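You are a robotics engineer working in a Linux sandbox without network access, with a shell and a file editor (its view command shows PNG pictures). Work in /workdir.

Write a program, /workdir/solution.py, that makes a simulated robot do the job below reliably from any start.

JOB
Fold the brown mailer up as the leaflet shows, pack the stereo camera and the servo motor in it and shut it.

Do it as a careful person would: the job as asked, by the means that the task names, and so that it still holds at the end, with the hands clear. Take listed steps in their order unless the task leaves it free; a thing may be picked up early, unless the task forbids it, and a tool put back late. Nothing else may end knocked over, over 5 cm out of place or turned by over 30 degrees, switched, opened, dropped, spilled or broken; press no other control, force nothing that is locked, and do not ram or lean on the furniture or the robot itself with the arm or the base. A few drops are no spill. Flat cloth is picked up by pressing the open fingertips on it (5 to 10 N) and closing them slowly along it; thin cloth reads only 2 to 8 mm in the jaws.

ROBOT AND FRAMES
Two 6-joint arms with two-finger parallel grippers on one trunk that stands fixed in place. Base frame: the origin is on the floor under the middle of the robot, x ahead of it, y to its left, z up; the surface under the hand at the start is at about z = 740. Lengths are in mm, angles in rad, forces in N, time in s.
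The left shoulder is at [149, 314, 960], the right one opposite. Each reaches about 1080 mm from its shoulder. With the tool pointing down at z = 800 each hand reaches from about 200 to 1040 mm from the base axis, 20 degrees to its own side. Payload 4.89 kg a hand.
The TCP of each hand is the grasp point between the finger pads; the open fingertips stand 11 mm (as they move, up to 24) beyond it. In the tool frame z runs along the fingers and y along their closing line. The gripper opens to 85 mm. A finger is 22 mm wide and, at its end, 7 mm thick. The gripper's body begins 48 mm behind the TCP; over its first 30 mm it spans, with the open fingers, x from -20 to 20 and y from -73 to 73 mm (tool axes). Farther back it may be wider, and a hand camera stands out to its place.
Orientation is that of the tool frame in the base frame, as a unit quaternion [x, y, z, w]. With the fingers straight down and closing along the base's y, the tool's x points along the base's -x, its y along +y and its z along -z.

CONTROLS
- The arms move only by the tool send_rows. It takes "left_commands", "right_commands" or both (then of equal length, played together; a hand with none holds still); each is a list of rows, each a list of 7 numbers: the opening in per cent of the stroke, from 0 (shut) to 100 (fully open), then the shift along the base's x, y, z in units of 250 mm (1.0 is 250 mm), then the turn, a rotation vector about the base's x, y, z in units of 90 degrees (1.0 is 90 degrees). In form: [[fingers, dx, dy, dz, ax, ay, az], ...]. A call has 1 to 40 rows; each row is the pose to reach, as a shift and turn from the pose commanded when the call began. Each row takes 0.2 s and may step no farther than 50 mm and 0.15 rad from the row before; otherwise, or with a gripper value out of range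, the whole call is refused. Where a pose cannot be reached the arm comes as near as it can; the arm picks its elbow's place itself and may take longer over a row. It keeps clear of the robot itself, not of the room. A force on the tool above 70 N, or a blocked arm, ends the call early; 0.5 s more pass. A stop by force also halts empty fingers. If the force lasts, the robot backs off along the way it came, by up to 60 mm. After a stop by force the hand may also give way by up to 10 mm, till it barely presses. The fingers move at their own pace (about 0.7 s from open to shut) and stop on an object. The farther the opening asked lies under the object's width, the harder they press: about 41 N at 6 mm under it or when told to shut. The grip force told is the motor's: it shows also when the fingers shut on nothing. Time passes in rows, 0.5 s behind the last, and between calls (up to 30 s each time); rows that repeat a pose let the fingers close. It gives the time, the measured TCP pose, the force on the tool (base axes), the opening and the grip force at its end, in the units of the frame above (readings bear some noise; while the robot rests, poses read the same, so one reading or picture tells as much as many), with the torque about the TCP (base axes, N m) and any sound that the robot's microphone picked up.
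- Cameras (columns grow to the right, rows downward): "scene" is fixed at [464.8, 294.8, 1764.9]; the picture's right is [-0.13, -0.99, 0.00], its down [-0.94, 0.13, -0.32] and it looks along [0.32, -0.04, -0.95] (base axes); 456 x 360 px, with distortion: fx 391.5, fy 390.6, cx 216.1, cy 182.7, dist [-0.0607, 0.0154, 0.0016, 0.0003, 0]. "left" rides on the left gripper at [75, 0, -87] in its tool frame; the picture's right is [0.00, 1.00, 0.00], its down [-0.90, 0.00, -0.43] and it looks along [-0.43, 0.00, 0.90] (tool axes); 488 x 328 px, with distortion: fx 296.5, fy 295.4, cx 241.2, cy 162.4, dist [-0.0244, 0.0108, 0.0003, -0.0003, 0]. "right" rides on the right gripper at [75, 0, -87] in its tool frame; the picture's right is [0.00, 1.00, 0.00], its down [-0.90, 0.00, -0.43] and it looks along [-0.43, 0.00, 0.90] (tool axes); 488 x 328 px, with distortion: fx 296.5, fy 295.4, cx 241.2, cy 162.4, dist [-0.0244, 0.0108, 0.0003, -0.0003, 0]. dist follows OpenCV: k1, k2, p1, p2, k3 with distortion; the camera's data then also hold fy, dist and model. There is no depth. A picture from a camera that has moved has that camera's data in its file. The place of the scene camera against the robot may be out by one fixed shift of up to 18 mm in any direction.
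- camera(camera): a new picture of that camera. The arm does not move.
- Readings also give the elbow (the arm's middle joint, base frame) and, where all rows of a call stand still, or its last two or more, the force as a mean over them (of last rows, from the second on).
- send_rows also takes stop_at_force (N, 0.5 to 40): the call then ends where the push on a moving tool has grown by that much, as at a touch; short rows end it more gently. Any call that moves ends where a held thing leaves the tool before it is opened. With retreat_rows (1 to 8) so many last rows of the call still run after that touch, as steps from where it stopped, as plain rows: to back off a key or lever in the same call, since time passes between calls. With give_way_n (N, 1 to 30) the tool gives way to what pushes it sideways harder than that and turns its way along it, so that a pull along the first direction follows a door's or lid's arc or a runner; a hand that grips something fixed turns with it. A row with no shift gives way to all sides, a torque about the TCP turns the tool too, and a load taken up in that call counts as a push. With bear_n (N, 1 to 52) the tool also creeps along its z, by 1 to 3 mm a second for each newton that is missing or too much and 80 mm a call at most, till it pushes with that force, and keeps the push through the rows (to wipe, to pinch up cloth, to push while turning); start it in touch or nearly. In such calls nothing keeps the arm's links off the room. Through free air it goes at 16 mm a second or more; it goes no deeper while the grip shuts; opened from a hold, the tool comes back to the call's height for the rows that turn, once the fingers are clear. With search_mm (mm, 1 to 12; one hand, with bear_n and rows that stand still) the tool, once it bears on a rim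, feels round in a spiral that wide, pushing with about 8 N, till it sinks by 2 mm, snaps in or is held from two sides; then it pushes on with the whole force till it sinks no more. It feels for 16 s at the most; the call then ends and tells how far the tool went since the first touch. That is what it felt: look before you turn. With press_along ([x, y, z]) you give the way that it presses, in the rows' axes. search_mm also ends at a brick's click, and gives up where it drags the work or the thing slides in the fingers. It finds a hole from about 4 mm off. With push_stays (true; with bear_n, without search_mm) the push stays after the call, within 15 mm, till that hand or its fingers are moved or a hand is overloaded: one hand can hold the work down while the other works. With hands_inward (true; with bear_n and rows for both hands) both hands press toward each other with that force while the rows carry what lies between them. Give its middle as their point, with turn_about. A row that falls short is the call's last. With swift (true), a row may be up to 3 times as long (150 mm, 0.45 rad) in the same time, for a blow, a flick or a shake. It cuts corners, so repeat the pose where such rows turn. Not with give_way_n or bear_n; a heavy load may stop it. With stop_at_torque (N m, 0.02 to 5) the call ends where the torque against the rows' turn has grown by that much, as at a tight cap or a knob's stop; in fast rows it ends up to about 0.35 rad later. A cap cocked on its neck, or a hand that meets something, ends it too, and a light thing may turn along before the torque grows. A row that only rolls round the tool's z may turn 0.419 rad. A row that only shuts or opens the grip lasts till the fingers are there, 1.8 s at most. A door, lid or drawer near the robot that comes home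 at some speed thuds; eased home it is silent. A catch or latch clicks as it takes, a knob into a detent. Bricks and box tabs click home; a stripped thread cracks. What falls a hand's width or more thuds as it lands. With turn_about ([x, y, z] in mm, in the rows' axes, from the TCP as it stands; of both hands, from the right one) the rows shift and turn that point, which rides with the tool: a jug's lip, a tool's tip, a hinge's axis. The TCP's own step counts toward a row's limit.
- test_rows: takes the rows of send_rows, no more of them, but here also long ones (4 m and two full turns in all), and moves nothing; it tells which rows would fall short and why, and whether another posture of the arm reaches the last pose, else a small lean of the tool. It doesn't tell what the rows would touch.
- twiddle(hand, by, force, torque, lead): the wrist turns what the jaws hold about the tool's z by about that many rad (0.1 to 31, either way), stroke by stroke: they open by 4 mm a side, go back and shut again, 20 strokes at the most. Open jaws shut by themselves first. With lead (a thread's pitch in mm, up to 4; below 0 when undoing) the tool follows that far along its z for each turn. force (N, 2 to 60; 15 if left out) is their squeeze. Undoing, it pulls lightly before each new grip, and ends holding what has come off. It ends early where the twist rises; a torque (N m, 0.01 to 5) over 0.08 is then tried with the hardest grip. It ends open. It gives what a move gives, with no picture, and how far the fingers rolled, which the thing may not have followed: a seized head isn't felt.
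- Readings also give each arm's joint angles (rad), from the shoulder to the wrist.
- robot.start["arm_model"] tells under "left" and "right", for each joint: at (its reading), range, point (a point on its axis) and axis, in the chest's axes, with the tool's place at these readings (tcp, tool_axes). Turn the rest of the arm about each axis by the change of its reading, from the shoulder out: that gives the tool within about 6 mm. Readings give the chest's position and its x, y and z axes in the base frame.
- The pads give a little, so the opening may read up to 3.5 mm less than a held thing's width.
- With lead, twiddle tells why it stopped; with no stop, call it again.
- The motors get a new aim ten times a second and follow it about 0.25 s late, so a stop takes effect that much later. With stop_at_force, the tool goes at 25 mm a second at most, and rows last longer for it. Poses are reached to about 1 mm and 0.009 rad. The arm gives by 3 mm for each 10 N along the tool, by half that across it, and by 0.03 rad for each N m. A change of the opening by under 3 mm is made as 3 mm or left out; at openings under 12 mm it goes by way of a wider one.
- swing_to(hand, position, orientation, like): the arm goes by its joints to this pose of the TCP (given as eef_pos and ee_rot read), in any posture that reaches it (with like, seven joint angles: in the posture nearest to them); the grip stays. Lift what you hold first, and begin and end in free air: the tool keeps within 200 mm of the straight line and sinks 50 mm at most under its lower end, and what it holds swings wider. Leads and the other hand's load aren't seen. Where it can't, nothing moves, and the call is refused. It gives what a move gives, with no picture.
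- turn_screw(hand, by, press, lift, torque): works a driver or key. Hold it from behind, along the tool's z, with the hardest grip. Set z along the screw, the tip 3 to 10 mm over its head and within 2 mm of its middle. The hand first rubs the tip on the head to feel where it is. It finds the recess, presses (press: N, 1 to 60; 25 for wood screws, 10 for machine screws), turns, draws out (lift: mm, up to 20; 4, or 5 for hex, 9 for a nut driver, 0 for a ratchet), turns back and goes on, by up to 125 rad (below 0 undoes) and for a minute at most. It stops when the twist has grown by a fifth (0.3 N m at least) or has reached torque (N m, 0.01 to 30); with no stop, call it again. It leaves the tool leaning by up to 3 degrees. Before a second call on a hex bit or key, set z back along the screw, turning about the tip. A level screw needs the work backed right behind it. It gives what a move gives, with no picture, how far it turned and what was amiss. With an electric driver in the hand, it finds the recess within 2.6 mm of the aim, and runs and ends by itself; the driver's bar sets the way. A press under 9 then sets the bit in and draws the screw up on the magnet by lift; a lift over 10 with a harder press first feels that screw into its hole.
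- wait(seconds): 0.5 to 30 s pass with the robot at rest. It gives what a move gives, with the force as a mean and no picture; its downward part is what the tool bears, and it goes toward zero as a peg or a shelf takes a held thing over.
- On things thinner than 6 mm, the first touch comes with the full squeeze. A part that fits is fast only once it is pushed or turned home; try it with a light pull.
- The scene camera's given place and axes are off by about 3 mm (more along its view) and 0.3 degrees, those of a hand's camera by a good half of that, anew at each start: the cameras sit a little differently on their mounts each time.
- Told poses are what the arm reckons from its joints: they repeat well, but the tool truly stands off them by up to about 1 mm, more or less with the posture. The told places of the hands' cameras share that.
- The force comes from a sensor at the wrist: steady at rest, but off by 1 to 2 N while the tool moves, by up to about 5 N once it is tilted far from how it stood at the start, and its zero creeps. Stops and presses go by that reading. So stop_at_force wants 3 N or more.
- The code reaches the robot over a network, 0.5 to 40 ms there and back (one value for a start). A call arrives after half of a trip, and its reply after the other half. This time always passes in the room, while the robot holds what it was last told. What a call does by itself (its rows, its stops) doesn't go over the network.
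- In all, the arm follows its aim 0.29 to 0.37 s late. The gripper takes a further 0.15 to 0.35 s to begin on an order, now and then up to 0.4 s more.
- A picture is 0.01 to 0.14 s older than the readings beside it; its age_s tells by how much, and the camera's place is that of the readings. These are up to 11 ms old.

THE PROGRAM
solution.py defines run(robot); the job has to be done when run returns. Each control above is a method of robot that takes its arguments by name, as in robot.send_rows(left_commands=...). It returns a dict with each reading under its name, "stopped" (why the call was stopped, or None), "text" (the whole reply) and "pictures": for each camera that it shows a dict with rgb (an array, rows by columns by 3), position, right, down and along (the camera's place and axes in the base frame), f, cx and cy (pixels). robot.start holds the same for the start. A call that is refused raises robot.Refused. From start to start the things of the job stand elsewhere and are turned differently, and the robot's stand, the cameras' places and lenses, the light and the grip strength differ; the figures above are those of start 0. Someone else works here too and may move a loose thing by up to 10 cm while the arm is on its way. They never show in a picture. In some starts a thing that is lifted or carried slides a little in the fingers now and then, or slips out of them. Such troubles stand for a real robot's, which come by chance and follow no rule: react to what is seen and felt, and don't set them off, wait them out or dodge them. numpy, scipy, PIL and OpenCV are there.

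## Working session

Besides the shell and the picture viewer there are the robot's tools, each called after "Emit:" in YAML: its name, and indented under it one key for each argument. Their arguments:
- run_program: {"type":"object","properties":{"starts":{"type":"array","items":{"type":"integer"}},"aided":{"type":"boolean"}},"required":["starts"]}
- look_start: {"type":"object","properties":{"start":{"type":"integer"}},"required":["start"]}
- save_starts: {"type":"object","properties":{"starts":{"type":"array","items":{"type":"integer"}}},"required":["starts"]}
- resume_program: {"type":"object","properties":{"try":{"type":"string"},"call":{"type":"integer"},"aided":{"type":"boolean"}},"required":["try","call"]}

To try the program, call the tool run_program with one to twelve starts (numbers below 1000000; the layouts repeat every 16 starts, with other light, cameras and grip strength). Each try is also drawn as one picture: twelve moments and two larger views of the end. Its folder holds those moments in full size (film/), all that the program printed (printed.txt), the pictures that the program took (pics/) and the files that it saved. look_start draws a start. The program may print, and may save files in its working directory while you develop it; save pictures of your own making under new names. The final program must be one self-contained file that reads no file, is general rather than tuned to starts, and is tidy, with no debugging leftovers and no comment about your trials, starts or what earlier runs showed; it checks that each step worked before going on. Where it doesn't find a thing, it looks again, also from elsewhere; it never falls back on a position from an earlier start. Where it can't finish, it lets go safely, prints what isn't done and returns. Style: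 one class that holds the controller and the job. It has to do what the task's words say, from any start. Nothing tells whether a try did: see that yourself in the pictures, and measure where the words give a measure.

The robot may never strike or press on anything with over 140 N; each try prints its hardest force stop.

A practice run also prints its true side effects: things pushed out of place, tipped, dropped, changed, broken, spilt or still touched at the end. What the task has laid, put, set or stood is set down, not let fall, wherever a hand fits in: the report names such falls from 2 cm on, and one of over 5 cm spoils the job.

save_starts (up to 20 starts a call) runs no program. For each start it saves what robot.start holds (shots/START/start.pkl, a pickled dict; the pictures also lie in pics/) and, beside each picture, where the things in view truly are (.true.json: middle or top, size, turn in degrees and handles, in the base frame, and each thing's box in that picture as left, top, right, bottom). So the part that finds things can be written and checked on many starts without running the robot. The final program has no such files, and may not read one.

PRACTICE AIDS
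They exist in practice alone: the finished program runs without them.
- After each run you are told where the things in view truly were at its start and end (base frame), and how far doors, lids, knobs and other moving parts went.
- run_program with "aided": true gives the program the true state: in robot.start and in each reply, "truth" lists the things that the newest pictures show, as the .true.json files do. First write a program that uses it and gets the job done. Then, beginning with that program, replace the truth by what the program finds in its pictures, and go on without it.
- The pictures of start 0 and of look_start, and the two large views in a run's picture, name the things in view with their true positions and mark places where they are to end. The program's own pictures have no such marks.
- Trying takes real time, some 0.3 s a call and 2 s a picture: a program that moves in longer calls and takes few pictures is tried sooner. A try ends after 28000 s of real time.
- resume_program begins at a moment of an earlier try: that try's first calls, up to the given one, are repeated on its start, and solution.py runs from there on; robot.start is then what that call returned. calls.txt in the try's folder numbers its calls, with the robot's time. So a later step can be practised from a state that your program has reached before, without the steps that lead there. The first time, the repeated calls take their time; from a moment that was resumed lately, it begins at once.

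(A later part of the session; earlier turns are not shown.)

```bash
cd /workdir; cat src/d_bring.py src/h_job.py
```

```text
    # ------------------------------------------------------------------ bringing the blank near

    def work_spot(self):
        """A place in front of the robot where the blank lies squarely on the table, with room for both hands."""
        fingers = [(s * u, v, 0) for s in (-1, 1) for u, v in ((228, 0), (150, 77), (42, -132))]

        def cost(spot):
            rim = apply(spot, RIM)
            return (np.maximum(0, 12 - self.room("edge", apply(spot, fingers))).sum()
                    + 2 * max(0, 40 - self.room("edge", apply(spot, SERVO_PLACE)))
                    + max(0, -self.room("edge", rim).min()) / 2 + 2 * max(0, 40 - self.room("things", rim).min())
                    + np.linalg.norm(spot[:2, 3] - (420, 0)) / 15)

        return min((placed(x, y, self.table + HALF_CARD, -90) for x in range(400, 640, 5) for y in range(-80, 101, 5)), key=cost)

    def plan_slide(self, goal, turn):
        """The poses by which the blank slides to `goal` while it turns by `turn`, and what speaks against them."""
        start, parts = self.box, np.linspace(0, 1, 31)
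        bulges = np.stack([np.sin(k * np.pi * parts) / k for k in (1, 2, 3)], 1)
        first, last = np.r_[start[:2, 3], heading(start)], np.r_[goal[:2, 3], heading(start) + turn]
        straight = first + parts[:, None] * (last - first)
        items = [apply(pose, ITEM_OUTLINES[name] * (0.7, 0, 0))[:2, :2] for name, pose in self.items.items()]

        def clearance(points):
            room = self.room("things", points)
            for name, ends in zip(self.items, items):
                room = np.minimum(room, np.linalg.norm(points[..., None, :] - ends, axis=-1).min(-1) - ITEM_OUTLINES[name][0, 1])
            return room

        def costs(weights):
            paths = straight + bulges @ weights
            turned = np.exp(1j * np.radians(paths[..., 2:])) * np.r_[RIM[:, 0] + 1j * RIM[:, 1], 45j] + paths[..., :1] + 1j * paths[..., 1:2]
            points = np.stack([turned.real, turned.imag], -1)
            edge = self.room("edge", points)
            return ((np.maximum(0, 28 - clearance(points).min(-1)) ** 2).sum(1) / 40 + np.maximum(0, 80 - edge[..., -1]).sum(1)
                    + np.maximum(0, -edge).mean(-1).sum(1) / 4 + np.linalg.norm(np.diff(paths, axis=1) * (1, 1, 3), axis=-1).sum(1) / 15)

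        random, mean, spread = np.random.default_rng(0), np.zeros((3, 3)), np.tile([70.0, 70, 25], (3, 1))
        for _ in range(9):
            trials = mean + spread * random.standard_normal((60, 3, 3))
            best = trials[np.argsort(costs(trials))[:10]]
            mean, spread = best.mean(0), 0.3 * spread + 0.7 * best.std(0)
        return [placed(x, y, start[2, 3], yaw) for x, y, yaw in straight + bulges @ mean], costs(mean[None])[0]

    def choose_handle(self, hand, failed):
        """The flap by which the blank is slid, the camera's sides for starting and for holding it, and the way,
        which ends early where the wrist has to take a new grip.  `failed` lists the flaps tried in vain."""
        turn = wrapped(heading(self.spot) - heading(self.box))
        slides = [self.plan_slide(self.spot, angle) for angle in (turn, turn - 360 * np.sign(turn)) if abs(angle) < 250]
        choices = []
        for name in ("left inner", "right inner", "left wing", "right wing"):
            crease, out, length = flap(name)

            def holding(fold, reach, side):
                up = cos(fold) * out + sin(fold) * W
                return frame(crease + reach * up, -up, side * V)

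            def starting(side):
                flat = frame(crease + 28 * out - 10 * W, -W, side * V)
                arc = self.hazards(hand, [self.box @ spin(np.cross(out, W), fold, crease) @ flat for fold in range(0, 56, 11)])
                return sum(hazard for hazard, _ in arc) / 3 if len(arc) == 6 else np.inf

            fingers = apply(self.box, [crease + (length + ahead) * out for ahead in (10, 35)])
            cost = 3 * np.maximum(0, 25 - self.room("things", fingers)).sum() + 25 * failed.count(name) ** 2
            for pose in self.items.values():
                cost += 3 * np.maximum(0, 62 - np.linalg.norm((fingers - pose[:3, 3])[:, :2], axis=1)).sum()
            starts = {side: 0 for side in (-1, 1)}
            if self.folds[name] < STARTED:
                cost += 30 + 50 * ("wing" in name) + 10 * max(0, 12 - self.room("edge", apply(self.box, crease - 5 * out)))
                starts = {side: starting(side) for side in starts}
            for side in (-1, 1):
                start, start_side = min((hazard + 10 * (other != side), other) for other, hazard in starts.items())
                scoop = [self.box @ holding(fold, reach, side) for fold, reach in ((43, length + 45), (43, length - 25), (59, length - 11))]
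                for way, slide in slides if np.isfinite(start) else ():
                    along = self.hazards(hand, scoop + [pose @ holding(75, length - 11, side) for pose in way[::2]])
                    for count in range(len(scoop) + 5, len(along) + 1):
                        end = 2 * (count - len(scoop)) - 1
                        total = cost + start + slide + sum(hazard for hazard, _ in along[:count]) / 2 + 4 * abs(along[count - 1][1])
                        choices.append((total + (end < len(way)) * (194 - 4 * end), name, start_side * V, side * V, way[:end]))
        if not choices:
            raise RuntimeError("no flap of the blank is within reach")
        return min(choices, key=lambda choice: choice[0])

    def slide_blank(self, hand, name, grasp, way):
        """The flap's spring sends the blank a little away from the hand as it lets go; the way allows for that."""
        self.bend(hand, name, grasp, {name: 75})
        handle, kick = np.linalg.inv(self.box) @ self.panel(name) @ grasp, 8 * flap(name)[1]
        self.move({hand: [(pose @ shift(part * kick) @ handle, 0) for pose, part in zip(way, np.linspace(0, 1, len(way)))]},
                  step=16, turn=3.5, carrying=True)
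        reached = self.tips(hand) @ np.linalg.inv(handle)
        self.box = placed(*reached[:2, 3], self.table + HALF_CARD, heading(reached))
        if self.hazard(hand, self.panel(name, {name: 58}) @ grasp) < 10:
            self.bend(hand, name, grasp, {name: 58})
        self.grip(hand, 30)
        self.move({hand: [(shift(70 * W) @ self.tips(hand), 30)]})
        self.box, self.folds[name] = self.box @ shift(-kick), 36

    def bring_blank(self):
        """Takes the blank by a flap and slides it to the work spot."""
        hand, failed = "left", []
        for attempt in range(9):
            off = np.linalg.inv(self.spot) @ self.box
            if np.linalg.norm(off[:2, 3]) < 12 + 3 * attempt and abs(heading(off)) < 6:
                return
            _, name, start_side, side, way = self.choose_handle(hand, failed)
            grasp = self.scoop(hand, name, side) if self.folds[name] >= STARTED or self.tip_up(hand, name, start_side) else None
            if grasp is None:
                failed.append(name)
            else:
                self.slide_blank(hand, name, grasp, way)
            self.find_mailer(hand)
            self.folds[name] = self.seen.get(name, 0.0) if self.folds[name] else 0.0
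        raise RuntimeError("the blank doesn't come along")

    # ------------------------------------------------------------------ the job

    def fold_front_wall(self):
        for _ in range(4):
            self.bring_blank()
            self.park("left")
            if self.calibrate("right", 3) and self.pin_base():
                return self.raise_front_wall()
            self.park("right")
            self.find_mailer("left")
        raise RuntimeError("the blank doesn't stay in its place")

    def fold_back_wall(self):
        self.hold_front("right")
        self.raise_back_wall("left")

    def fold_left_ears(self):
        self.steady("left")
        self.fold_ear("left", "back")
        self.fold_ear("left", "front")

    def fold_right_ears(self):
        self.hold_front("left")
        self.fold_ear("right", "front")
        self.fold_ear("right", "back")

    def raise_side_walls(self):
        self.steady("right")
        self.raise_side("right")
        self.hold_front("right")
        self.raise_side("left")

    def lock_right_wall(self):
        self.right_walls("left")
        self.roll_side("right")
        self.seat_tabs("right")

    def lock_left_wall(self):
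        self.back_off("left", 80)
        self.roll_side("left")
        self.seat_tabs("left")
        for hand in HANDS:
            self.let_go(hand, 24, 90)

    def pack_camera(self):
        self.pack("left", CAMERA)

    def pack_servo(self):
        self.pack("right", SERVO)

    def fold_wings(self):
        self.park("right")
        self.press_side("left")
        self.fold_wing("right")
        self.press_side("right")
        self.back_off("left", 70)
        self.fold_wing("left")

    def shut(self):
        self.fold_tuck_flap("left")
        self.shut_lid("left")
        self.press_lid("left")
        self.back_off("right", 80)
        self.park("right")
        self.folds["lid"] = 87
        shot = self.look_down("left", apply(self.box, 15 * V), heading(self.box) + 125, 260)
        if not self.sight(shot, 2) or self.seen.get("lid", 90) < 80:
            raise RuntimeError("the lid doesn't stay shut")

    def steps(self):
        return (self.survey, self.clear_work_spot, self.bring_blank, self.fold_front_wall, self.fold_back_wall,
                self.fold_left_ears, self.fold_right_ears, self.raise_side_walls, self.lock_right_wall, self.lock_left_wall,
                self.pack_camera, self.pack_servo, self.fold_wings, self.shut)

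    def stand_back(self):
        """Sets down what a hand may still carry, lets go and takes both hands away."""
        for hand in HANDS:
            if self.now[hand + "_finger_gap"] > 14 and self.holds_item(hand):
                self.move({hand: [(shift((self.table - self.tips(hand)[2, 3]) * W) @ self.tips(hand), self.gap[hand])]}, step=5, stop_at_force=5)
            if self.tips(hand)[2, 3] < self.table + 230:
                self.let_go(hand, min(OPEN, self.now[hand + "_finger_gap"] + 16), 70)
        self.park(*HANDS)

    def work(self):
        steps = self.steps()
        for done, step in enumerate(steps):
            try:
                step()
            except Exception as trouble:
                print(f"Stopped, because {trouble}.  Not done:", ", ".join(rest.__name__.replace("_", " ") for rest in steps[done:]))
                break
        else:
            print("The mailer is folded, packed and shut.")
        self.stand_back()


def run(robot):
    MailerPacker(robot).work()
```

```bash
cd /workdir; cat src/e_fold.py
```

```text
    # ------------------------------------------------------------------ folding

    def pinch(self, hand, pose, to=0, gap=34, via=(), standoff=70):
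        """Comes up along the fingers and shuts them on the card, or to the gap `to` as a loose fork."""
        self.travel(hand, pose @ shift(-standoff * W), gap, via)
        self.move({hand: [(pose, gap)]}, step=15)
        self.move({hand: [(pose, part) for part in np.linspace(gap, to, 5)[1:]] + [(pose, to)] * 3})

    def holds_card(self, hand):
        return 1.5 < self.now[hand + "_finger_gap"] < 5

    def bend(self, hand, name, grasp, *stages, press=0.0, hold=0):
        """Carries a panel in the fingers so that the creases go through the given angles."""
        way = []
        for stage in stages:
            count = int(np.ceil(max(abs(angle - self.folds[key]) for key, angle in stage.items()) / 6)) or 1
            start = dict(self.folds)
            for part in np.arange(1, count + 1) / count:
                self.folds.update({key: start[key] + part * (angle - start[key]) for key, angle in stage.items()})
                way.append((shift(-press * W) @ self.panel(name) @ grasp, self.gap[hand]))
        self.move({hand: way + way[-1:] * hold})

    def let_go(self, hand, gap=26, distance=80):
        self.grip(hand, gap)
        self.back_off(hand, distance)

    def bear(self, hand, newtons, along=-W):
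        """Sets the hand's place so that it pushes with this force and stays stiff."""
        for _ in range(5):
            missing = newtons + (self.force(hand) - self.unloaded[hand]) @ along
            if abs(missing) < 0.5 + 0.2 * newtons:
                return
            self.move({hand: [(shift(np.clip(missing / 3.5, -3, 3) * along) @ self.tips(hand), self.gap[hand])] * 2})

    def steady(self, hand):
        """Card can slide in the jaws.  So the other hand bears down anew, and this one measures the mailer again."""
        s = SIDE[hand]
        if not self.holds_card(OTHER[hand]):
            raise RuntimeError("the front wall has slipped away")
        self.bear(OTHER[hand], 9)
        self.travel(hand, self.box @ frame((s * 115, -35, 190), (-s * sin(25), 0, -cos(25)), -V), self.gap[hand], self.detour(hand))
        if not self.sight(self.picture(hand), 6):
            self.find_mailer(hand)
        if self.folds["back"]:
            self.folds["back"] = self.seen.get("back", self.folds["back"])

    def tip_up(self, hand, name, camera, angle=55, depth=13, via=()):
        """Starts a flat flap with one hand: one fingertip bears on the crease, the other pad carries the edge up."""
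        crease, out, length = flap(name)
        axis, heel = np.cross(out, W), crease - 1.5 * out + HALF_CARD * W
        span = length + 1.5 - FINGER

        def straddle(fold, height, slack):
            flat = frame(heel + (FINGER + (span + max(slack, 0)) / 2) * out, -W, camera)
            return self.box @ shift(height * W) @ spin(axis, 0.97 * fold - 2, heel) @ flat, span + slack

        self.travel(hand, *straddle(0, 70, 7), via)
        if not self.sight(self.picture(hand), 2) and not self.holds_card(OTHER[hand]):
            return False
        self.move({hand: [straddle(0, 40, 7), straddle(0, 4, 7)]}, step=15)
        self.move({hand: [straddle(0, -depth, 7)] * 2}, step=4)
        self.move({hand: [straddle(0, -depth, slack) for slack in np.repeat((3.5, 0, -3.5, -9), 4)]})
        arc = [straddle(fold, -depth, -9) for fold in (2, 4, 7, *np.linspace(10, angle, 12))]
        self.move({hand: arc + arc[-1:] * 10})
        self.move({hand: [straddle(fold, -depth, -9) for fold in np.linspace(angle, 24, 6)[1:]]
                   + [straddle(24, -7, 0), straddle(24, -2, 0), straddle(24, 2, 9), straddle(24, 5, 9), straddle(24, 65, 9)]})
        self.folds[name] = 0.34 * angle
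        return True

    def started(self, hand, name, play):
        """Looks whether a flap stands high enough for a finger to get under it."""
        self.sight(self.picture(hand), play)
        angle = self.seen.get(name, self.folds[name])
        self.folds[name] = angle if angle > 7 else 0.0
        return angle > 7

    def scoop(self, hand, name, camera):
        """Slides the lower finger under a started flap of the loose blank and pinches it by its edge."""
        crease, out, length = flap(name)
        up, inward = cos(43) * out + sin(43) * W, cos(43) * W - sin(43) * out

        def jaws(ahead, height, gap):
            edge = crease + length * (cos(self.folds[name]) * out + sin(self.folds[name]) * W)
            return self.box @ frame(edge - ahead * out + height * W - 11 * up + (gap / 2 - 1.5) * inward, -up, camera), gap

        self.travel(hand, *jaws(-25, 60, 24))
        if not self.started(hand, name, 3) or not self.seen:
            return None
        self.move({hand: [jaws(-25, 60, 24), jaws(-25, 0, 24), jaws(0, -1, 24)]}, step=8)
        self.move({hand: [jaws(0, 3, 24), jaws(0, 7, 17), jaws(0, 11, 10)] + [jaws(0, 14, 0)] * 4})
        self.box = self.box @ shift(length * (cos(self.folds[name]) - cos(43)) * out)
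        self.folds[name] = 43
        grasp = frame(crease + (length - 11) * out, -out, camera)
        self.bend(hand, name, grasp, {name: 43})
        if self.holds_card(hand):
            return grasp
        self.let_go(hand)
        return None

    def shovel(self, hand, name, camera, grasp):
        """With the mailer held, the lower finger slides under a started flap and lifts it into the jaws."""
        crease, out, length = flap(name)
        inward = cos(52) * W - sin(52) * out

        def lower_tip(distance, height):
            tip = crease + distance * out + height * W
            return self.box @ frame(tip + 20 * inward, -(cos(52) * out + sin(52) * W), camera), 40

        self.travel(hand, *lower_tip(length + 18, 55), self.detour(hand) if "inner" in name else ())
        if not self.started(hand, name, 2):
            return False
        low, self.folds[name] = max(4.5, length * sin(self.folds[name]) - 13), 55
        goal, normal = self.panel(name) @ grasp, self.panel(name)[:3, 2]
        self.move({hand: [lower_tip(length + 13, low), lower_tip(length - 14, low), lower_tip(22, 17),
                          (shift(18.5 * normal) @ goal, 40)]}, step=8)
        self.move({hand: [(shift((gap - 3) / 2 * normal) @ goal, gap) for gap in (33, 26, 19, 12)] + [(goal, 0)] * 4})
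        if self.holds_card(hand):
            return True
        self.let_go(hand)
        self.folds[name] = 0.0
        return False

    def take_flap(self, hand, name, camera, grasp, start):
        """Gets a flap of the held mailer into the jaws; `start` raises it off the table where it lies flat."""
        for _ in range(4):
            if self.folds[name] < STARTED:
                start()
            if self.shovel(hand, name, camera, grasp):
                return
        raise RuntimeError(f"the {name} panel won't come up")

    def front_grasp(self, u, slant=0.0, camera=U, up=27):
        return frame((u, -54 - up, 0), (-sin(slant), cos(slant), 0), camera)

    def ear_grasp(self, side, wall, slant, out, up):
        s, t = SIDE[side], 1 if wall == "back" else -1
        return frame((s * (85 + out), t * (54 + up), 0), (-s * sin(slant), -t * cos(slant), 0), s * t * U)

    def hold_grasp(self, hand):
        return self.front_grasp(42 * SIDE[hand], 25 * SIDE[hand], SIDE[hand] * U)

    def hold_front(self, hand):
        """Takes over the front wall from the other hand.  Bearing on the table with it holds the mailer still."""
        for _ in range(3):
            self.steady(hand)
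            self.pinch(hand, shift(-1 * W) @ self.panel("front") @ self.hold_grasp(hand), via=self.detour(hand), standoff=60)
            if self.holds_card(hand):
                self.let_go(OTHER[hand])
                self.bear(hand, 9)
                return
            self.let_go(hand, 34)
        raise RuntimeError("the front wall can't be taken over")

    def detour(self, hand, v=None):
        here = apply(np.linalg.inv(self.box), self.tips(hand)[:3, 3])
        return [apply(self.box, (SIDE[hand] * max(abs(here[0]), 130), here[1] if v is None else v, max(here[2], 125)))]

    def pin_base(self):
        """The right hand presses the loose blank down, in line with the push that will start the front wall."""
        pin = frame((flap("front")[0][0], 42, HALF_CARD), (-0.35, -0.42, -0.84), U + 0.6 * V)
        self.travel("right", shift(70 * W) @ self.box @ pin, 0, self.detour("right"))
        if not self.sight(self.picture("right"), 2):
            return False
        self.move({"right": [(shift(4 * W) @ self.box @ pin, 0)]}, step=15)
        self.move({"right": [(shift(-3 * W) @ self.box @ pin, 0)] * 2}, step=3)
        self.push_down("right", 20)
        return True

    def start_front_wall(self):
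        """A pad slides along the table, pushes on the front wall's edge and carries it up by friction."""
        crease, out, length = flap("front")

        def pad(fold, reach, height, offset=(0, 0, 0)):
            tip = crease + reach * (cos(fold) * out + sin(fold) * W) + (height - min(fold / 3.5, 8)) * W
            return shift(offset) @ self.box @ frame(tip + 24 * (sin(12) * W - cos(12) * out), -(sin(12) * out + cos(12) * W), -U), 48

        self.travel("left", *pad(0, length + 7, 70), self.detour("left"))
        self.sight(self.picture("left"), 2)
        self.move({"left": [pad(0, length + 7, 5)]}, step=15)
        self.move({"left": [pad(0, length + 7, -2.5)] * 2}, step=2.5)
        self.bear("left", 4)
        self.move({"left": [(shift(12 * self.box[:3, 1]) @ self.tips("left"), 48)] * 2}, step=2.5)
        self.bear("left", 10, self.box[:3, 1])
        felt = (self.tips("left") - pad(0, length - 5, -2)[0])[:3, 3]
        self.move({"left": [pad(fold, length - 5 + fold / 15, -1, felt) for fold in (2, 4, 7, *range(10, 56, 5), 55, 55, 55, 55)]
                   + [pad(35, length + 1, 6), pad(25, length + 16, 12), pad(25, length + 20, 35)]})
        self.folds["front"] = 17

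    def raise_front_wall(self):
        """Card springs back, so each crease is folded well past square and held there for a moment."""
        grasp, pin = self.hold_grasp("left"), self.tips("right")
        self.take_flap("left", "front", -U, grasp, self.start_front_wall)
        self.move({"right": [(shift(apply(self.box, (150, -30, 125)) - pin[:3, 3]) @ pin, 0)]})
        self.bend("left", "front", grasp, {"front": 128}, hold=12)
        self.bend("left", "front", grasp, {"front": 68})
        if not self.holds_card("left"):
            raise RuntimeError("the front wall has slipped away")

    def raise_back_wall(self, hand):
        """The back wall is raised by one of its ears."""
        ear = hand + " back ear"
        grasp = self.ear_grasp(hand, "back", 48, 20, 22)
        self.take_flap(hand, ear, -V, grasp, lambda: self.tip_up(hand, ear, -V, via=self.detour(hand)))
        self.bend(hand, ear, grasp, {"back": 30, ear: 42}, {"back": 72, ear: 2}, {"back": 128, ear: -2}, press=1, hold=12)
        self.bend(hand, ear, grasp, {"back": 52, ear: 18})
        if not self.release_card(hand, 26):
            raise RuntimeError("the back wall has slipped away")
        self.folds["back"] = 51

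    def release_card(self, hand, gap=20, distance=80):
        """Lets go of a panel, and tells whether it was still in the jaws."""
        if self.gap[hand]:
            self.grip(hand, 0)
        held = self.holds_card(hand)
        self.let_go(hand, gap, distance)
        return held

    def fold_ear(self, hand, wall):
        """The jaws take the ear as a loose fork.  At the back the hand comes in more upright than the wall
        leans and draws the ear toward it, which keeps the arm near the robot."""
        ear, lean = f"{hand} {wall} ear", self.folds[wall]
        grasp = self.ear_grasp(hand, wall, 42, 29, 27) if wall == "back" else self.ear_grasp(hand, wall, 0, 37, 34)
        for self.folds[ear] in (self.folds[ear], 30, 60):
            pose = self.panel(ear) @ grasp
            if wall == "back":
                self.folds.update({"back": 88, ear: max(16, self.folds[ear])})
                pose[:3, :3] = (self.panel(ear) @ grasp)[:3, :3]
                self.pinch(hand, shift(4 * self.box[:3, 1]) @ pose, 30, 44, self.detour(hand), standoff=45)
            else:
                self.pinch(hand, pose, 20, 36, self.detour(hand), standoff=55)
            self.move({hand: [(self.panel(ear) @ grasp, gap) for gap in (13, 6, 6, 6)]})
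            self.bend(hand, ear, grasp, {ear: 60, wall: min(72, self.folds[wall])}, {ear: 140, wall: lean}, hold=10)
            self.bend(hand, ear, grasp, {ear: 64})
            if self.release_card(hand):
                return
            self.steady(hand)
        raise RuntimeError(f"the {ear} won't fold in")

    def raise_side(self, hand):
        """Creases the inner wall, then stands the outer wall up by it."""
        s, inner, outer = SIDE[hand], hand + " inner", hand + " outer"
        grasp = frame((183 * s, 0, 0), -s * U, -V)
        self.take_flap(hand, inner, -V, grasp, lambda: self.tip_up(hand, inner, -V, 42, via=self.detour(hand)))
        self.bend(hand, inner, grasp, {outer: 15, inner: 78}, hold=5)
        self.bend(hand, inner, grasp, {outer: 50, inner: 30}, {outer: 89, inner: 15}, hold=10)
        self.bend(hand, inner, grasp, {outer: 42, inner: 30})
        if not self.release_card(hand, 20, 60):
            raise RuntimeError(f"the {hand} side wall has slipped away")
        self.folds.update({hand + " front ear": 75, hand + " back ear": 75})

    def right_walls(self, hand):
        """The other hand stands the front wall up.  This one rights the back wall by the top of its ear and
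        comes to rest on both ears of its side, which keeps both walls upright."""
        s, other = SIDE[hand], OTHER[hand]

        def on_ear(part, press):
            wall = self.folds["back"] + part * (90 - self.folds["back"])
            up, inward = cos(wall) * V + sin(wall) * W, cos(wall) * W - sin(wall) * V
            corner = 54 * V + 47.3 * up + 38 * inward + s * (98 - 9 * part) * U + press * (0.48 * -inward - 0.88 * up)
            tilt, gap = 14 * part - 10, 18 if part > 0.45 else 0
            ahead = -cos(tilt) * V - sin(tilt) * W
            return self.box @ frame(corner + (FINGER + gap / 2) * ahead, sin(tilt) * V - cos(tilt) * W, s * U), gap

        self.bend(other, "front", np.linalg.inv(self.panel("front")) @ self.tips(other), {"front": 92})
        self.folds.update({side + " front ear": 84 for side in HANDS})
        for _ in range(3):
            self.steady(hand)
            self.travel(hand, shift(60 * W) @ on_ear(0, 0)[0], 0, self.detour(hand))
            self.sight(self.picture(hand), 2)
            self.move({hand: [on_ear(0, -4)]}, step=12)
            self.move({hand: [on_ear(0, 3)] + [on_ear(part, 4) for part in np.linspace(0, 1, 15)]
                       + [(shift(-3 * s * self.box[:3, 0]) @ on_ear(1, 4)[0], 18)] * 2}, step=5)
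            self.push_down(hand, 15)
            self.grip(other, 26)
            self.folds.update({"front": 84, "back": 84, hand + " back ear": 86})
            if self.sight(self.picture(hand), 3) and min(self.seen.get(wall, 0) for wall in ("front", "back")) > 82:
                self.folds.update({"front": 90, "back": 90, hand + " back ear": 88, hand + " front ear": 88})
                return self.back_off(other, 80)
            self.grip(other, 0)
            self.back_off(hand, 70)
            self.folds.update({"front": 91, "back": 62, hand + " back ear": 75})
        raise RuntimeError("the front and back walls don't stay upright")

    def astride(self, hand, u, w, gap, tilt=38, lean=0):
        """The jaws across a side wall, with the lowest corner of the inner pad at u and w."""
        s = SIDE[hand]
        along = spin(U, tilt)[:3, :3] @ (-s * sin(lean) * U - cos(lean) * W)
        corner = np.array([s * u, 0.8 * (tilt - 8), w + 11 * sin(tilt)])
        return self.box @ frame(corner + gap / 2 * (s * cos(lean) * U - sin(lean) * W), along, -V), gap

    def roll_side(self, hand):
        """Pushes the inner wall over the top and down into the mailer.  If the other hand bears on the ears, it
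        eases off on the way: the side wall's top won't pass between end walls that lean inward."""
        other = OTHER[hand]
        self.travel(hand, *self.astride(hand, 216, 104, 0, 8, 45), self.detour(hand))
        self.sight(self.picture(hand), 2)
        self.move({hand: [self.astride(hand, u, w, gap, 8, lean) for u, w, gap, lean in (
            (216, 44, 0, 45), (190, 36, 0, 45), (160, 55, 0, 45), (130, 77, 0, 42), (110, 86, 0, 37),
            (88, 97, 0, 32), (66, 93, 0, 20), (56, 83, 20, 8), (54, 79, 38, 4))]}, step=8)
        self.move({hand: [self.astride(hand, *place) for place in (
            (52, 75, 54, 10), (49, 55, 54, 20), (50, 43, 48, 27), (52, 29, 41, 34), (55, 20, 37), (58, 15, 33))]}, 5, 4)
        if other in self.pushing:
            height = 5.5 + 0.3 * (self.force(other) - self.unloaded[other])[2]
            self.move({other: [(shift(height * W) @ self.tips(other), self.gap[other])] * 4})
        self.move({hand: [self.astride(hand, u, 15 - (u - 60) / 5, 87 - u) for u in (60, 63, 66, 69, 72, 75)]})

    def seat_tabs(self, hand):
        """A light pinch keeps the tabs over their slots while the palm presses the wall's top down until both
        click.  The hand ends up holding the mailer by this wall."""
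        clicks = self.clicks
        for deep in (-13, -16, -18):
            self.move({hand: [self.astride(hand, 85, 11, 0)] * 5})
            if not 7.5 < self.now[hand + "_finger_gap"] < 11.5:
                break
            self.move({hand: [self.astride(hand, 81.5, w, 7) for w in (11, 11, 11, 11, deep, deep)]
                       + [self.astride(hand, 74.5, deep, 21)] * 4 + [self.astride(hand, 74.5, 9, 21)]}, step=2.5)
            if self.clicks >= clicks + 2:
                self.move({hand: [self.astride(hand, 85, 9, 0)] * 5 + [self.astride(hand, 85, 6, 0)]})
                self.folds.update({f"{hand} {name}": 90 for name in ("front ear", "back ear", "outer", "top", "inner")})
                return
        raise RuntimeError(f"the tabs of the {hand} side wall aren't in their slots")
```

```bash
cd /workdir; cat src/f_pack.py
```

```text
    # ------------------------------------------------------------------ the items

    def seek(self, hand, name):
        """Looks for an item that isn't where it was: with the scene camera, then from above all round."""
        self.park(hand)
        pose = self.find_item(self.picture("scene"), name)
        last = self.items.get(name, self.spot)[:2, 3]
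        for x, y in (np.clip(last, (330, -150), (850, 450)), (430, 0), (800, 100), (850, 400)):
            if pose is None:
                pose = self.find_item(self.look_down(hand, (x, y), 180), name)
        if pose is None:
            raise RuntimeError(f"the {name} isn't to be found")
        self.items[name] = pose

    def item_grasp(self, hand, name):
        """The fingertips' pose and opening for taking an item.  Where it is far away the hand leans, the jaws may
        come at a slant, for they turn the item as they shut, and the stereo camera may be taken by its near end."""
        pose, best = self.items[name], (np.inf,)
        middle = apply(pose, (-5, -2, 0) if name == SERVO else (0, 0, 0))
        for cost, lean, twist, short in sorted(
                (lean + 1.2 * abs(twist) + 2 * short, lean, twist, short) for lean in (0, 14, 22, 30, 37, 44, 51)
                for twist in (0, -14, 14, -28, 28, -42, 42) for short in (0, 18, 34) if not short or name == CAMERA and lean > 25):
            for end, camera in ((0, 1), (180, 1), (0, -1), (180, -1))[:4 if 0 < lean < 40 else 2] if cost < best[0] else ():
                ahead, spot = level(heading(pose) + end + twist), middle - short * level(heading(pose) + end)
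                grasp = frame(spot + sin(lean) * (7 * ahead + 11 * W) + 3.5 * W, sin(lean) * ahead - cos(lean) * W, camera * ahead)
                hazard = self.hazard(hand, grasp)
                if np.isfinite(hazard):
                    hazard += self.hazard(hand, grasp @ shift(-100 * W)) + 2 * abs(self.joints_for(hand, grasp @ shift(-18 * W))[5])
                    best = min(best, (cost + hazard, end, camera, grasp, OPEN if twist else 66), key=lambda choice: choice[0])
        if np.isinf(best[0]):
            raise RuntimeError(f"the {name} is out of reach")
        return best[3:]

    def holds_item(self, hand):
        return self.now[hand + "_finger_gap"] > self.gap[hand] + 3

    def pick(self, hand, name):
        """Takes an item and lifts it just clear of the table.  Gives the pose in which it was taken."""
        for _ in range(6):
            if name not in self.items:
                self.seek(hand, name)
            expected, (grasp, gap) = self.items[name], self.item_grasp(hand, name)
            self.fly(hand, grasp @ shift(-100 * W), gap)
            pose = self.find_item(self.picture(hand), name, expected[:3, 3])
            if pose is None:
                self.seek(hand, name)
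                continue
            if name == CAMERA and abs(wrapped(heading(pose) - heading(expected))) > 90:
                pose = pose @ spin(W, 180)
            self.items[name], change = pose, np.linalg.inv(expected) @ pose
            if np.linalg.norm(change[:2, 3]) > 15 or abs(heading(change)) > 15:
                continue
            grasp = pose @ np.linalg.inv(expected) @ grasp
            self.move({hand: [(grasp @ shift(-65 * W), gap)]})
            if not self.move({hand: [(grasp, gap)]}, step=5, stop_at_force=14):
                self.move({hand: [(grasp, part) for part in np.arange(gap, 12, -6)] + [(grasp, 12)] * 4})
                self.move({hand: [(shift(12 * W) @ grasp, 12)]}, step=6)
                if self.holds_item(hand):
                    return grasp
            self.let_go(hand, gap, 60)
        raise RuntimeError(f"the {name} can't be picked up")

    def carry(self, hand, way):
        return not self.move({hand: way}, step=16, turn=6, carrying=True) and self.holds_item(hand)

    def set_down(self, hand, pose, ease=10):
        """Lowers what the hand holds until it stands and eases the jaws.  False if it stands too high for that."""
        self.move({hand: [(shift(-2 * W) @ pose, self.gap[hand])]}, step=5, stop_at_force=5)
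        if self.tips(hand)[2, 3] > pose[2, 3] + 25:
            return False
        self.grip(hand, self.now[hand + "_finger_gap"] + ease)
        return True

    def shift_item(self, hand, name, grasp, place, azimuth=None):
        """Carries an item low over the table and sets it down at `place`, with the hand turned to `azimuth`."""
        turn = 0 if azimuth is None else azimuth - heading(grasp)
        goal = shift(*place[:2], 0) @ spin(W, turn) @ shift(*-grasp[:2, 3], 0) @ grasp
        arrived = self.carry(hand, self.route(hand, shift(12 * W) @ goal, self.gap[hand])) and self.set_down(hand, goal)
        here = self.tips(hand)
        self.items[name] = placed(*here[:2, 3], self.table, heading(here))
        self.let_go(hand, 66, 70)
        return arrived

    def clear_work_spot(self):
        """The servo waits between the work spot and the robot, out of the blank's way."""
        self.spot = self.work_spot()
        place = apply(self.spot, SERVO_PLACE)
        for _ in range(4):
            if self.shift_item("left", SERVO, self.pick("left", SERVO), place, heading(self.spot) + 180):
                return
        raise RuntimeError("the servo keeps slipping")

    def staging_place(self, hand, name):
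        """The nearest free place where the hand can take an item upright."""
        shoulder = np.array(self.arms[hand]["point"][0][:2])
        places = np.stack(np.meshgrid(np.arange(400, 950, 10), np.arange(-200, 700, 10)), -1).reshape(-1, 2)
        cost = (np.maximum(0, np.linalg.norm(places - shoulder, axis=1) - 820) + np.maximum(0, 310 - np.linalg.norm(places - self.box[:2, 3], axis=1))
                + np.maximum(0, 85 - self.room("edge", places)) + np.maximum(0, 130 - self.room("things", places)))
        return places[np.argmin(4 * cost + np.linalg.norm(places - self.items[name][:2, 3], axis=1))]

    def overhang(self, hand, shot):
        """How far the middle of the stereo camera is off the fingertips' toward the hand's camera."""
        reach = np.arange(15, 90, 0.5)
        warmth, light = hues(self.sample(shot, self.pixels(shot, apply(self.tips(hand), [[(x, y, 2.5) for x in reach] for y in (-8, 0, 8)]))))
        blue = ((warmth < -0.45) & (light > 0.04)).sum(0) >= 2
        return reach[blue].max() - 45 if blue.any() else np.inf

    def berth(self, name):
        """The item's place in the mailer: the stereo camera lies across its left half, the servo where there is room."""
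        if name == CAMERA:
            return -34, 4
        taken = apply(self.packed[CAMERA], [(x, 0, 0) for x in range(-35, 36, 10)])[:, :2]
        return max(((u, v) for u in (34, -34) for v in (4, 22, -14)), key=lambda place: min(52, np.linalg.norm(taken - place, axis=1).min()))

    def lay_in(self, hand, name):
        """Carries an item round the lid, over the wall and down into the mailer.  The hand leans inward there,
        which lets the item lie farther out than the fingers' backs would allow."""
        s, (u, v) = SIDE[hand], self.berth(name)

        def over(u, v, w, lean=0):
            return self.box @ frame((u, v, w), (np.sign(u) * sin(lean), sin(6), -1), -V), self.gap[hand]

        def to_entry(w, via=()):
            return (self.carry(hand, self.route(hand, *over(*entry, w), via))
                    and (not self.mailer_moved() or self.carry(hand, [over(*entry, w)])))

        here = apply(np.linalg.inv(self.box), self.tips(hand)[:3, 3])
        behind = [apply(self.box, (s * 215, corner, 14)) for corner in (170, 3) if corner < here[1]]
        entry = (s * 160, 3) if behind or here[1] > -110 and s * here[0] > 110 else (s * 30, -135)
        if not (to_entry(16, behind) and self.carry(hand, [over(*entry, 72), over(0.8 * u, 3, 72, 10)])):
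            return False
        shot = self.picture(hand)
        slid = self.overhang(hand, shot) if name == CAMERA else 0
        if (abs(slid) < 16 and self.sight(shot, 4) and self.carry(hand, [over(u, v + slid, 72, 10)])
                and self.set_down(hand, over(u, v + slid, 5, 10)[0], 7)):
            self.back_off(hand, 85)
            return True
        if self.holds_item(hand) and self.carry(hand, [over(0.8 * u, 3, 75)]) and to_entry(75):
            self.set_down(hand, over(*entry, 3)[0])
        return False

    def lies_inside(self, name, shot):
        pose = self.find_item(shot, name, self.box[:3, 3])
        if pose is None or np.abs(apply(np.linalg.inv(self.box) @ pose, ITEM_OUTLINES[name])[:, :2] / (84, 57)).max() > 1:
            return False
        self.packed[name] = np.linalg.inv(self.box) @ pose
        return True

    def pack(self, hand, name):
        """An item that had to be taken with a leaning hand is first set down nearer and taken again upright."""
        self.park(OTHER[hand])
        for _ in range(6):
            if self.lies_inside(name, self.find_mailer(hand)):
                return
            grasp = self.pick(hand, name)
            for _ in range(4):
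                if grasp[2, 2] > -cos(5):
                    self.shift_item(hand, name, grasp, self.staging_place(hand, name))
                    grasp = self.pick(hand, name)
            laid = self.lay_in(hand, name)
            self.items[name] = placed(*self.tips(hand)[:2, 3], self.table, heading(self.tips(hand)))
            if not laid:
                self.let_go(hand, 46, 70)
        raise RuntimeError(f"the {name} won't go in")
```

```bash
cd /workdir; cat src/g_shut.py; cat dev/s7.py dev/build.py
```

```text
    # ------------------------------------------------------------------ shutting

    def press_side(self, hand):
        """Holds the mailer down by the outer edge of a side wall's top, clear of the lid."""
        s = SIDE[hand]
        pose = frame((s * (89.5 + 5.5 * cos(20)), -20, 60.5 - 5.5 * sin(20)), (-s * sin(20), 0, -cos(20)), s * U)
        for _ in range(3):
            self.travel(hand, shift(40 * W) @ self.box @ pose, 0, self.detour(hand, -40))
            if self.sight(self.picture(hand), 2) or self.pushing:
                break
            self.find_mailer(hand)
        self.move({hand: [(shift(4 * W) @ self.box @ pose, 0)]}, step=15)
        self.move({hand: [(shift(-5 * W) @ self.box @ pose, 0)] * 2}, step=3)
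        self.push_down(hand, 27)

    def fold_wing(self, hand):
        """Bends the wing forward from above, then squeezes it flat against the lid so that it stays square."""
        s, wing = SIDE[hand], hand + " wing"
        grasp = frame((s * 107, 182, 0), (-s * sin(15), -cos(15), 0), s * U)
        for self.folds[wing] in (self.folds[wing], 30, 55):
            self.pinch(hand, self.panel(wing) @ grasp, 0, via=self.detour(hand), standoff=55)
            self.bend(hand, wing, grasp, {wing: 112}, hold=3)
            self.bend(hand, wing, grasp, {wing: 58})
            if self.release_card(hand, 20, 55):
                break
        else:
            raise RuntimeError(f"the {wing} won't fold")

        def clamp(u, gap, behind=2.0):
            return self.panel("lid") @ frame((s * u, 177, gap / 2 - HALF_CARD - behind), (-s * sin(60), -cos(60), 0), V), gap

        self.travel(hand, *clamp(135, 40, 7))
        for _ in range(3):
            self.move({hand: [clamp(100, 40, 7), clamp(70, 38, 4), clamp(50, 35)]}, step=6)
            self.move({hand: [clamp(48, gap, 0) for gap in (30, 26, 22, 18, 14)] + [clamp(48, 10, 0)] * 12})
            self.move({hand: [clamp(48, gap) for gap in (18, 26, 34)] + [clamp(70, 38, 4), clamp(135, 40, 7)]}, step=12)
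            self.folds[wing] = 84
            self.sight(self.picture(hand), 2)
            if self.seen.get(wing, 90) > 80:
                self.folds[wing] = 93
                return
        raise RuntimeError(f"the {wing} doesn't stay folded")

    def fold_tuck_flap(self, hand):
        grasp = frame((25 * SIDE[hand], 248, 0), -V, SIDE[hand] * U)
        for self.folds["tuck"] in (self.folds["tuck"], 20, 40):
            self.pinch(hand, self.panel("tuck") @ grasp, 0, standoff=45, via=[apply(self.box, (140 * SIDE[hand], 54, 235))])
            self.bend(hand, "tuck", grasp, {"tuck": 40, "lid": -22}, {"tuck": 88, "lid": -25}, hold=6)
            self.bend(hand, "tuck", grasp, {"tuck": 47, "lid": -5})
            if self.release_card(hand, 20, 45):
                return
        raise RuntimeError("the tuck flap won't fold")

    def on_card(self, name, v, lid, tuck=90):
        """A point on the outside of the lid or the tuck flap, in the mailer's frame."""
        return apply(np.linalg.inv(self.box) @ self.panel(name, {"lid": lid, "tuck": tuck}), (0, v, -HALF_CARD))

    def fingertips(self, hand, back, front):
        """The hand with the inner edges of its fingertips at these two points."""
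        return self.box @ frame((back + front) / 2 - 15 * SIDE[hand] * U, np.cross(U, front - back), SIDE[hand] * U), np.linalg.norm(front - back)

    def shut_lid(self, hand):
        """The front finger folds the tuck flap into the jaws; both fingers carry it down behind the front wall;
        then the front finger lets go and the back one takes the lid the rest of the way."""
        def folding(tuck, gap):
            front = self.on_card("tuck", 259, 0, tuck)
            return self.fingertips(hand, front + gap * np.array([0, cos(30), -sin(30)]), front)

        def carrying(lid, tuck, deep):
            return self.fingertips(hand, self.on_card("lid", 217.5 - deep, lid), self.on_card("tuck", 217.5 + deep, lid, tuck))

        def finishing(lid, lean, gap):
            back = self.on_card("lid", 192, lid)
            return self.fingertips(hand, back, back + gap * np.array([0, -cos(lean), -sin(lean)]))

        pose, gap = folding(25, 60)
        self.travel(hand, shift(30 * W) @ pose, gap, [self.tips(hand)[:3, 3] + 25 * W])
        self.move({hand: [(pose, gap)]}, step=12)
        self.move({hand: [folding(tuck, min(60, 60 - 0.45 * (tuck - 90))) for tuck in range(30, 121, 5)] + [carrying(0, 120, 41.5)] * 3})
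        self.move({hand: [carrying(lid, 120, 41.5 - lid * 0.27) for lid in range(3, 52, 3)]})
        self.move({hand: [carrying(lid, tuck, 27) for lid, tuck in ((55, 120), (58, 119), (61, 117), (64, 114), (67, 110), (70, 106), (72, 103))]}, step=4)
        self.move({hand: [finishing(73, 25, 48), finishing(76, 12, 55), finishing(80, 0, 55), finishing(90, -8, 55)]}, step=4)
        self.folds.update(lid=90, tuck=90)

    def press_lid(self, hand):
        top = self.box @ frame(self.on_card("lid", 207, 90), -W, SIDE[hand] * U)
        self.move({hand: [(shift(18 * W) @ self.tips(hand), self.gap[hand])] + [(shift(18 * W) @ top, 0)] * 4})
        self.move({hand: [(shift(-5 * W) @ top, 0)] * 15}, step=4)
        self.move({hand: [(shift(60 * W) @ top, 0)]}, step=10)
FILM = {}
VERBOSE = ()
LOOKS = ()
def script(b):
    plain, plain_move = b.travel, b.move
    def travel(hand, *a, **k):
        plain(hand, *a, **k)
        if traceback.extract_stack()[-2].name not in ('fly', 'tip_up'):
            b.picture(hand); b.told(traceback.extract_stack()[-2].name)
    def move(ways, *a, **k):
        r = plain_move(ways, *a, **k)
        b.robot.camera(camera=b.filming); b.told('%d %s' % (b.robot.n, ' '.join(str(apply(np.linalg.inv(b.box), b.tips(h)[:3, 3])) + ' g%.1f' % b.now[h + '_finger_gap'] for h in ways)))
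        return r
    for step in b.steps():
        if b.stage(step.__name__):
            b.verbose = step.__name__ in VERBOSE
            if step.__name__ in LOOKS: b.travel = travel
            b.filming = FILM.get(step.__name__)
            if b.filming: b.move = move
            try: step()
            finally:
                b.__dict__.pop('travel', None); b.__dict__.pop('move', None)
#!/usr/bin/env python3
"""build.py                      -> final solution.py
   build.py script.py [run stage] [-stop]  -> dev solution.py"""
import sys, glob, pickle, base64
src = ''.join(open(f).read() for f in sorted(glob.glob('/workdir/src/*.py'))).rstrip() + '\n'
args = [a for a in sys.argv[1:] if not a.startswith('-')]; stop = [a[1:] for a in sys.argv[1:] if a.startswith('-')]
if args:
    src += open('/workdir/dev/harness.py').read() + open(args[0]).read()
    state, resume = '', None
    if len(args) > 1:
        d = glob.glob('/workdir/runs/%03d_start%s' % (int(args[1].split('_')[0]), (args[1].split('_') + ['*'])[1]))[0]; resume = args[3] if len(args) > 3 else args[2]
        raw = open('%s/state_%s.pk' % (d, args[2]), 'rb').read(); state = base64.b64encode(raw).decode()
        print('resume try', d.split('/')[-1], 'call', pickle.loads(raw)[0])
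    src += '\nSTATE = %r\nRESUME = %r\nSTOP = _STOP = %r\n' % (state, resume, stop[0] if stop else None)
compile(src, 'solution.py', 'exec')
open('/workdir/solution.py', 'w').write(src)
```

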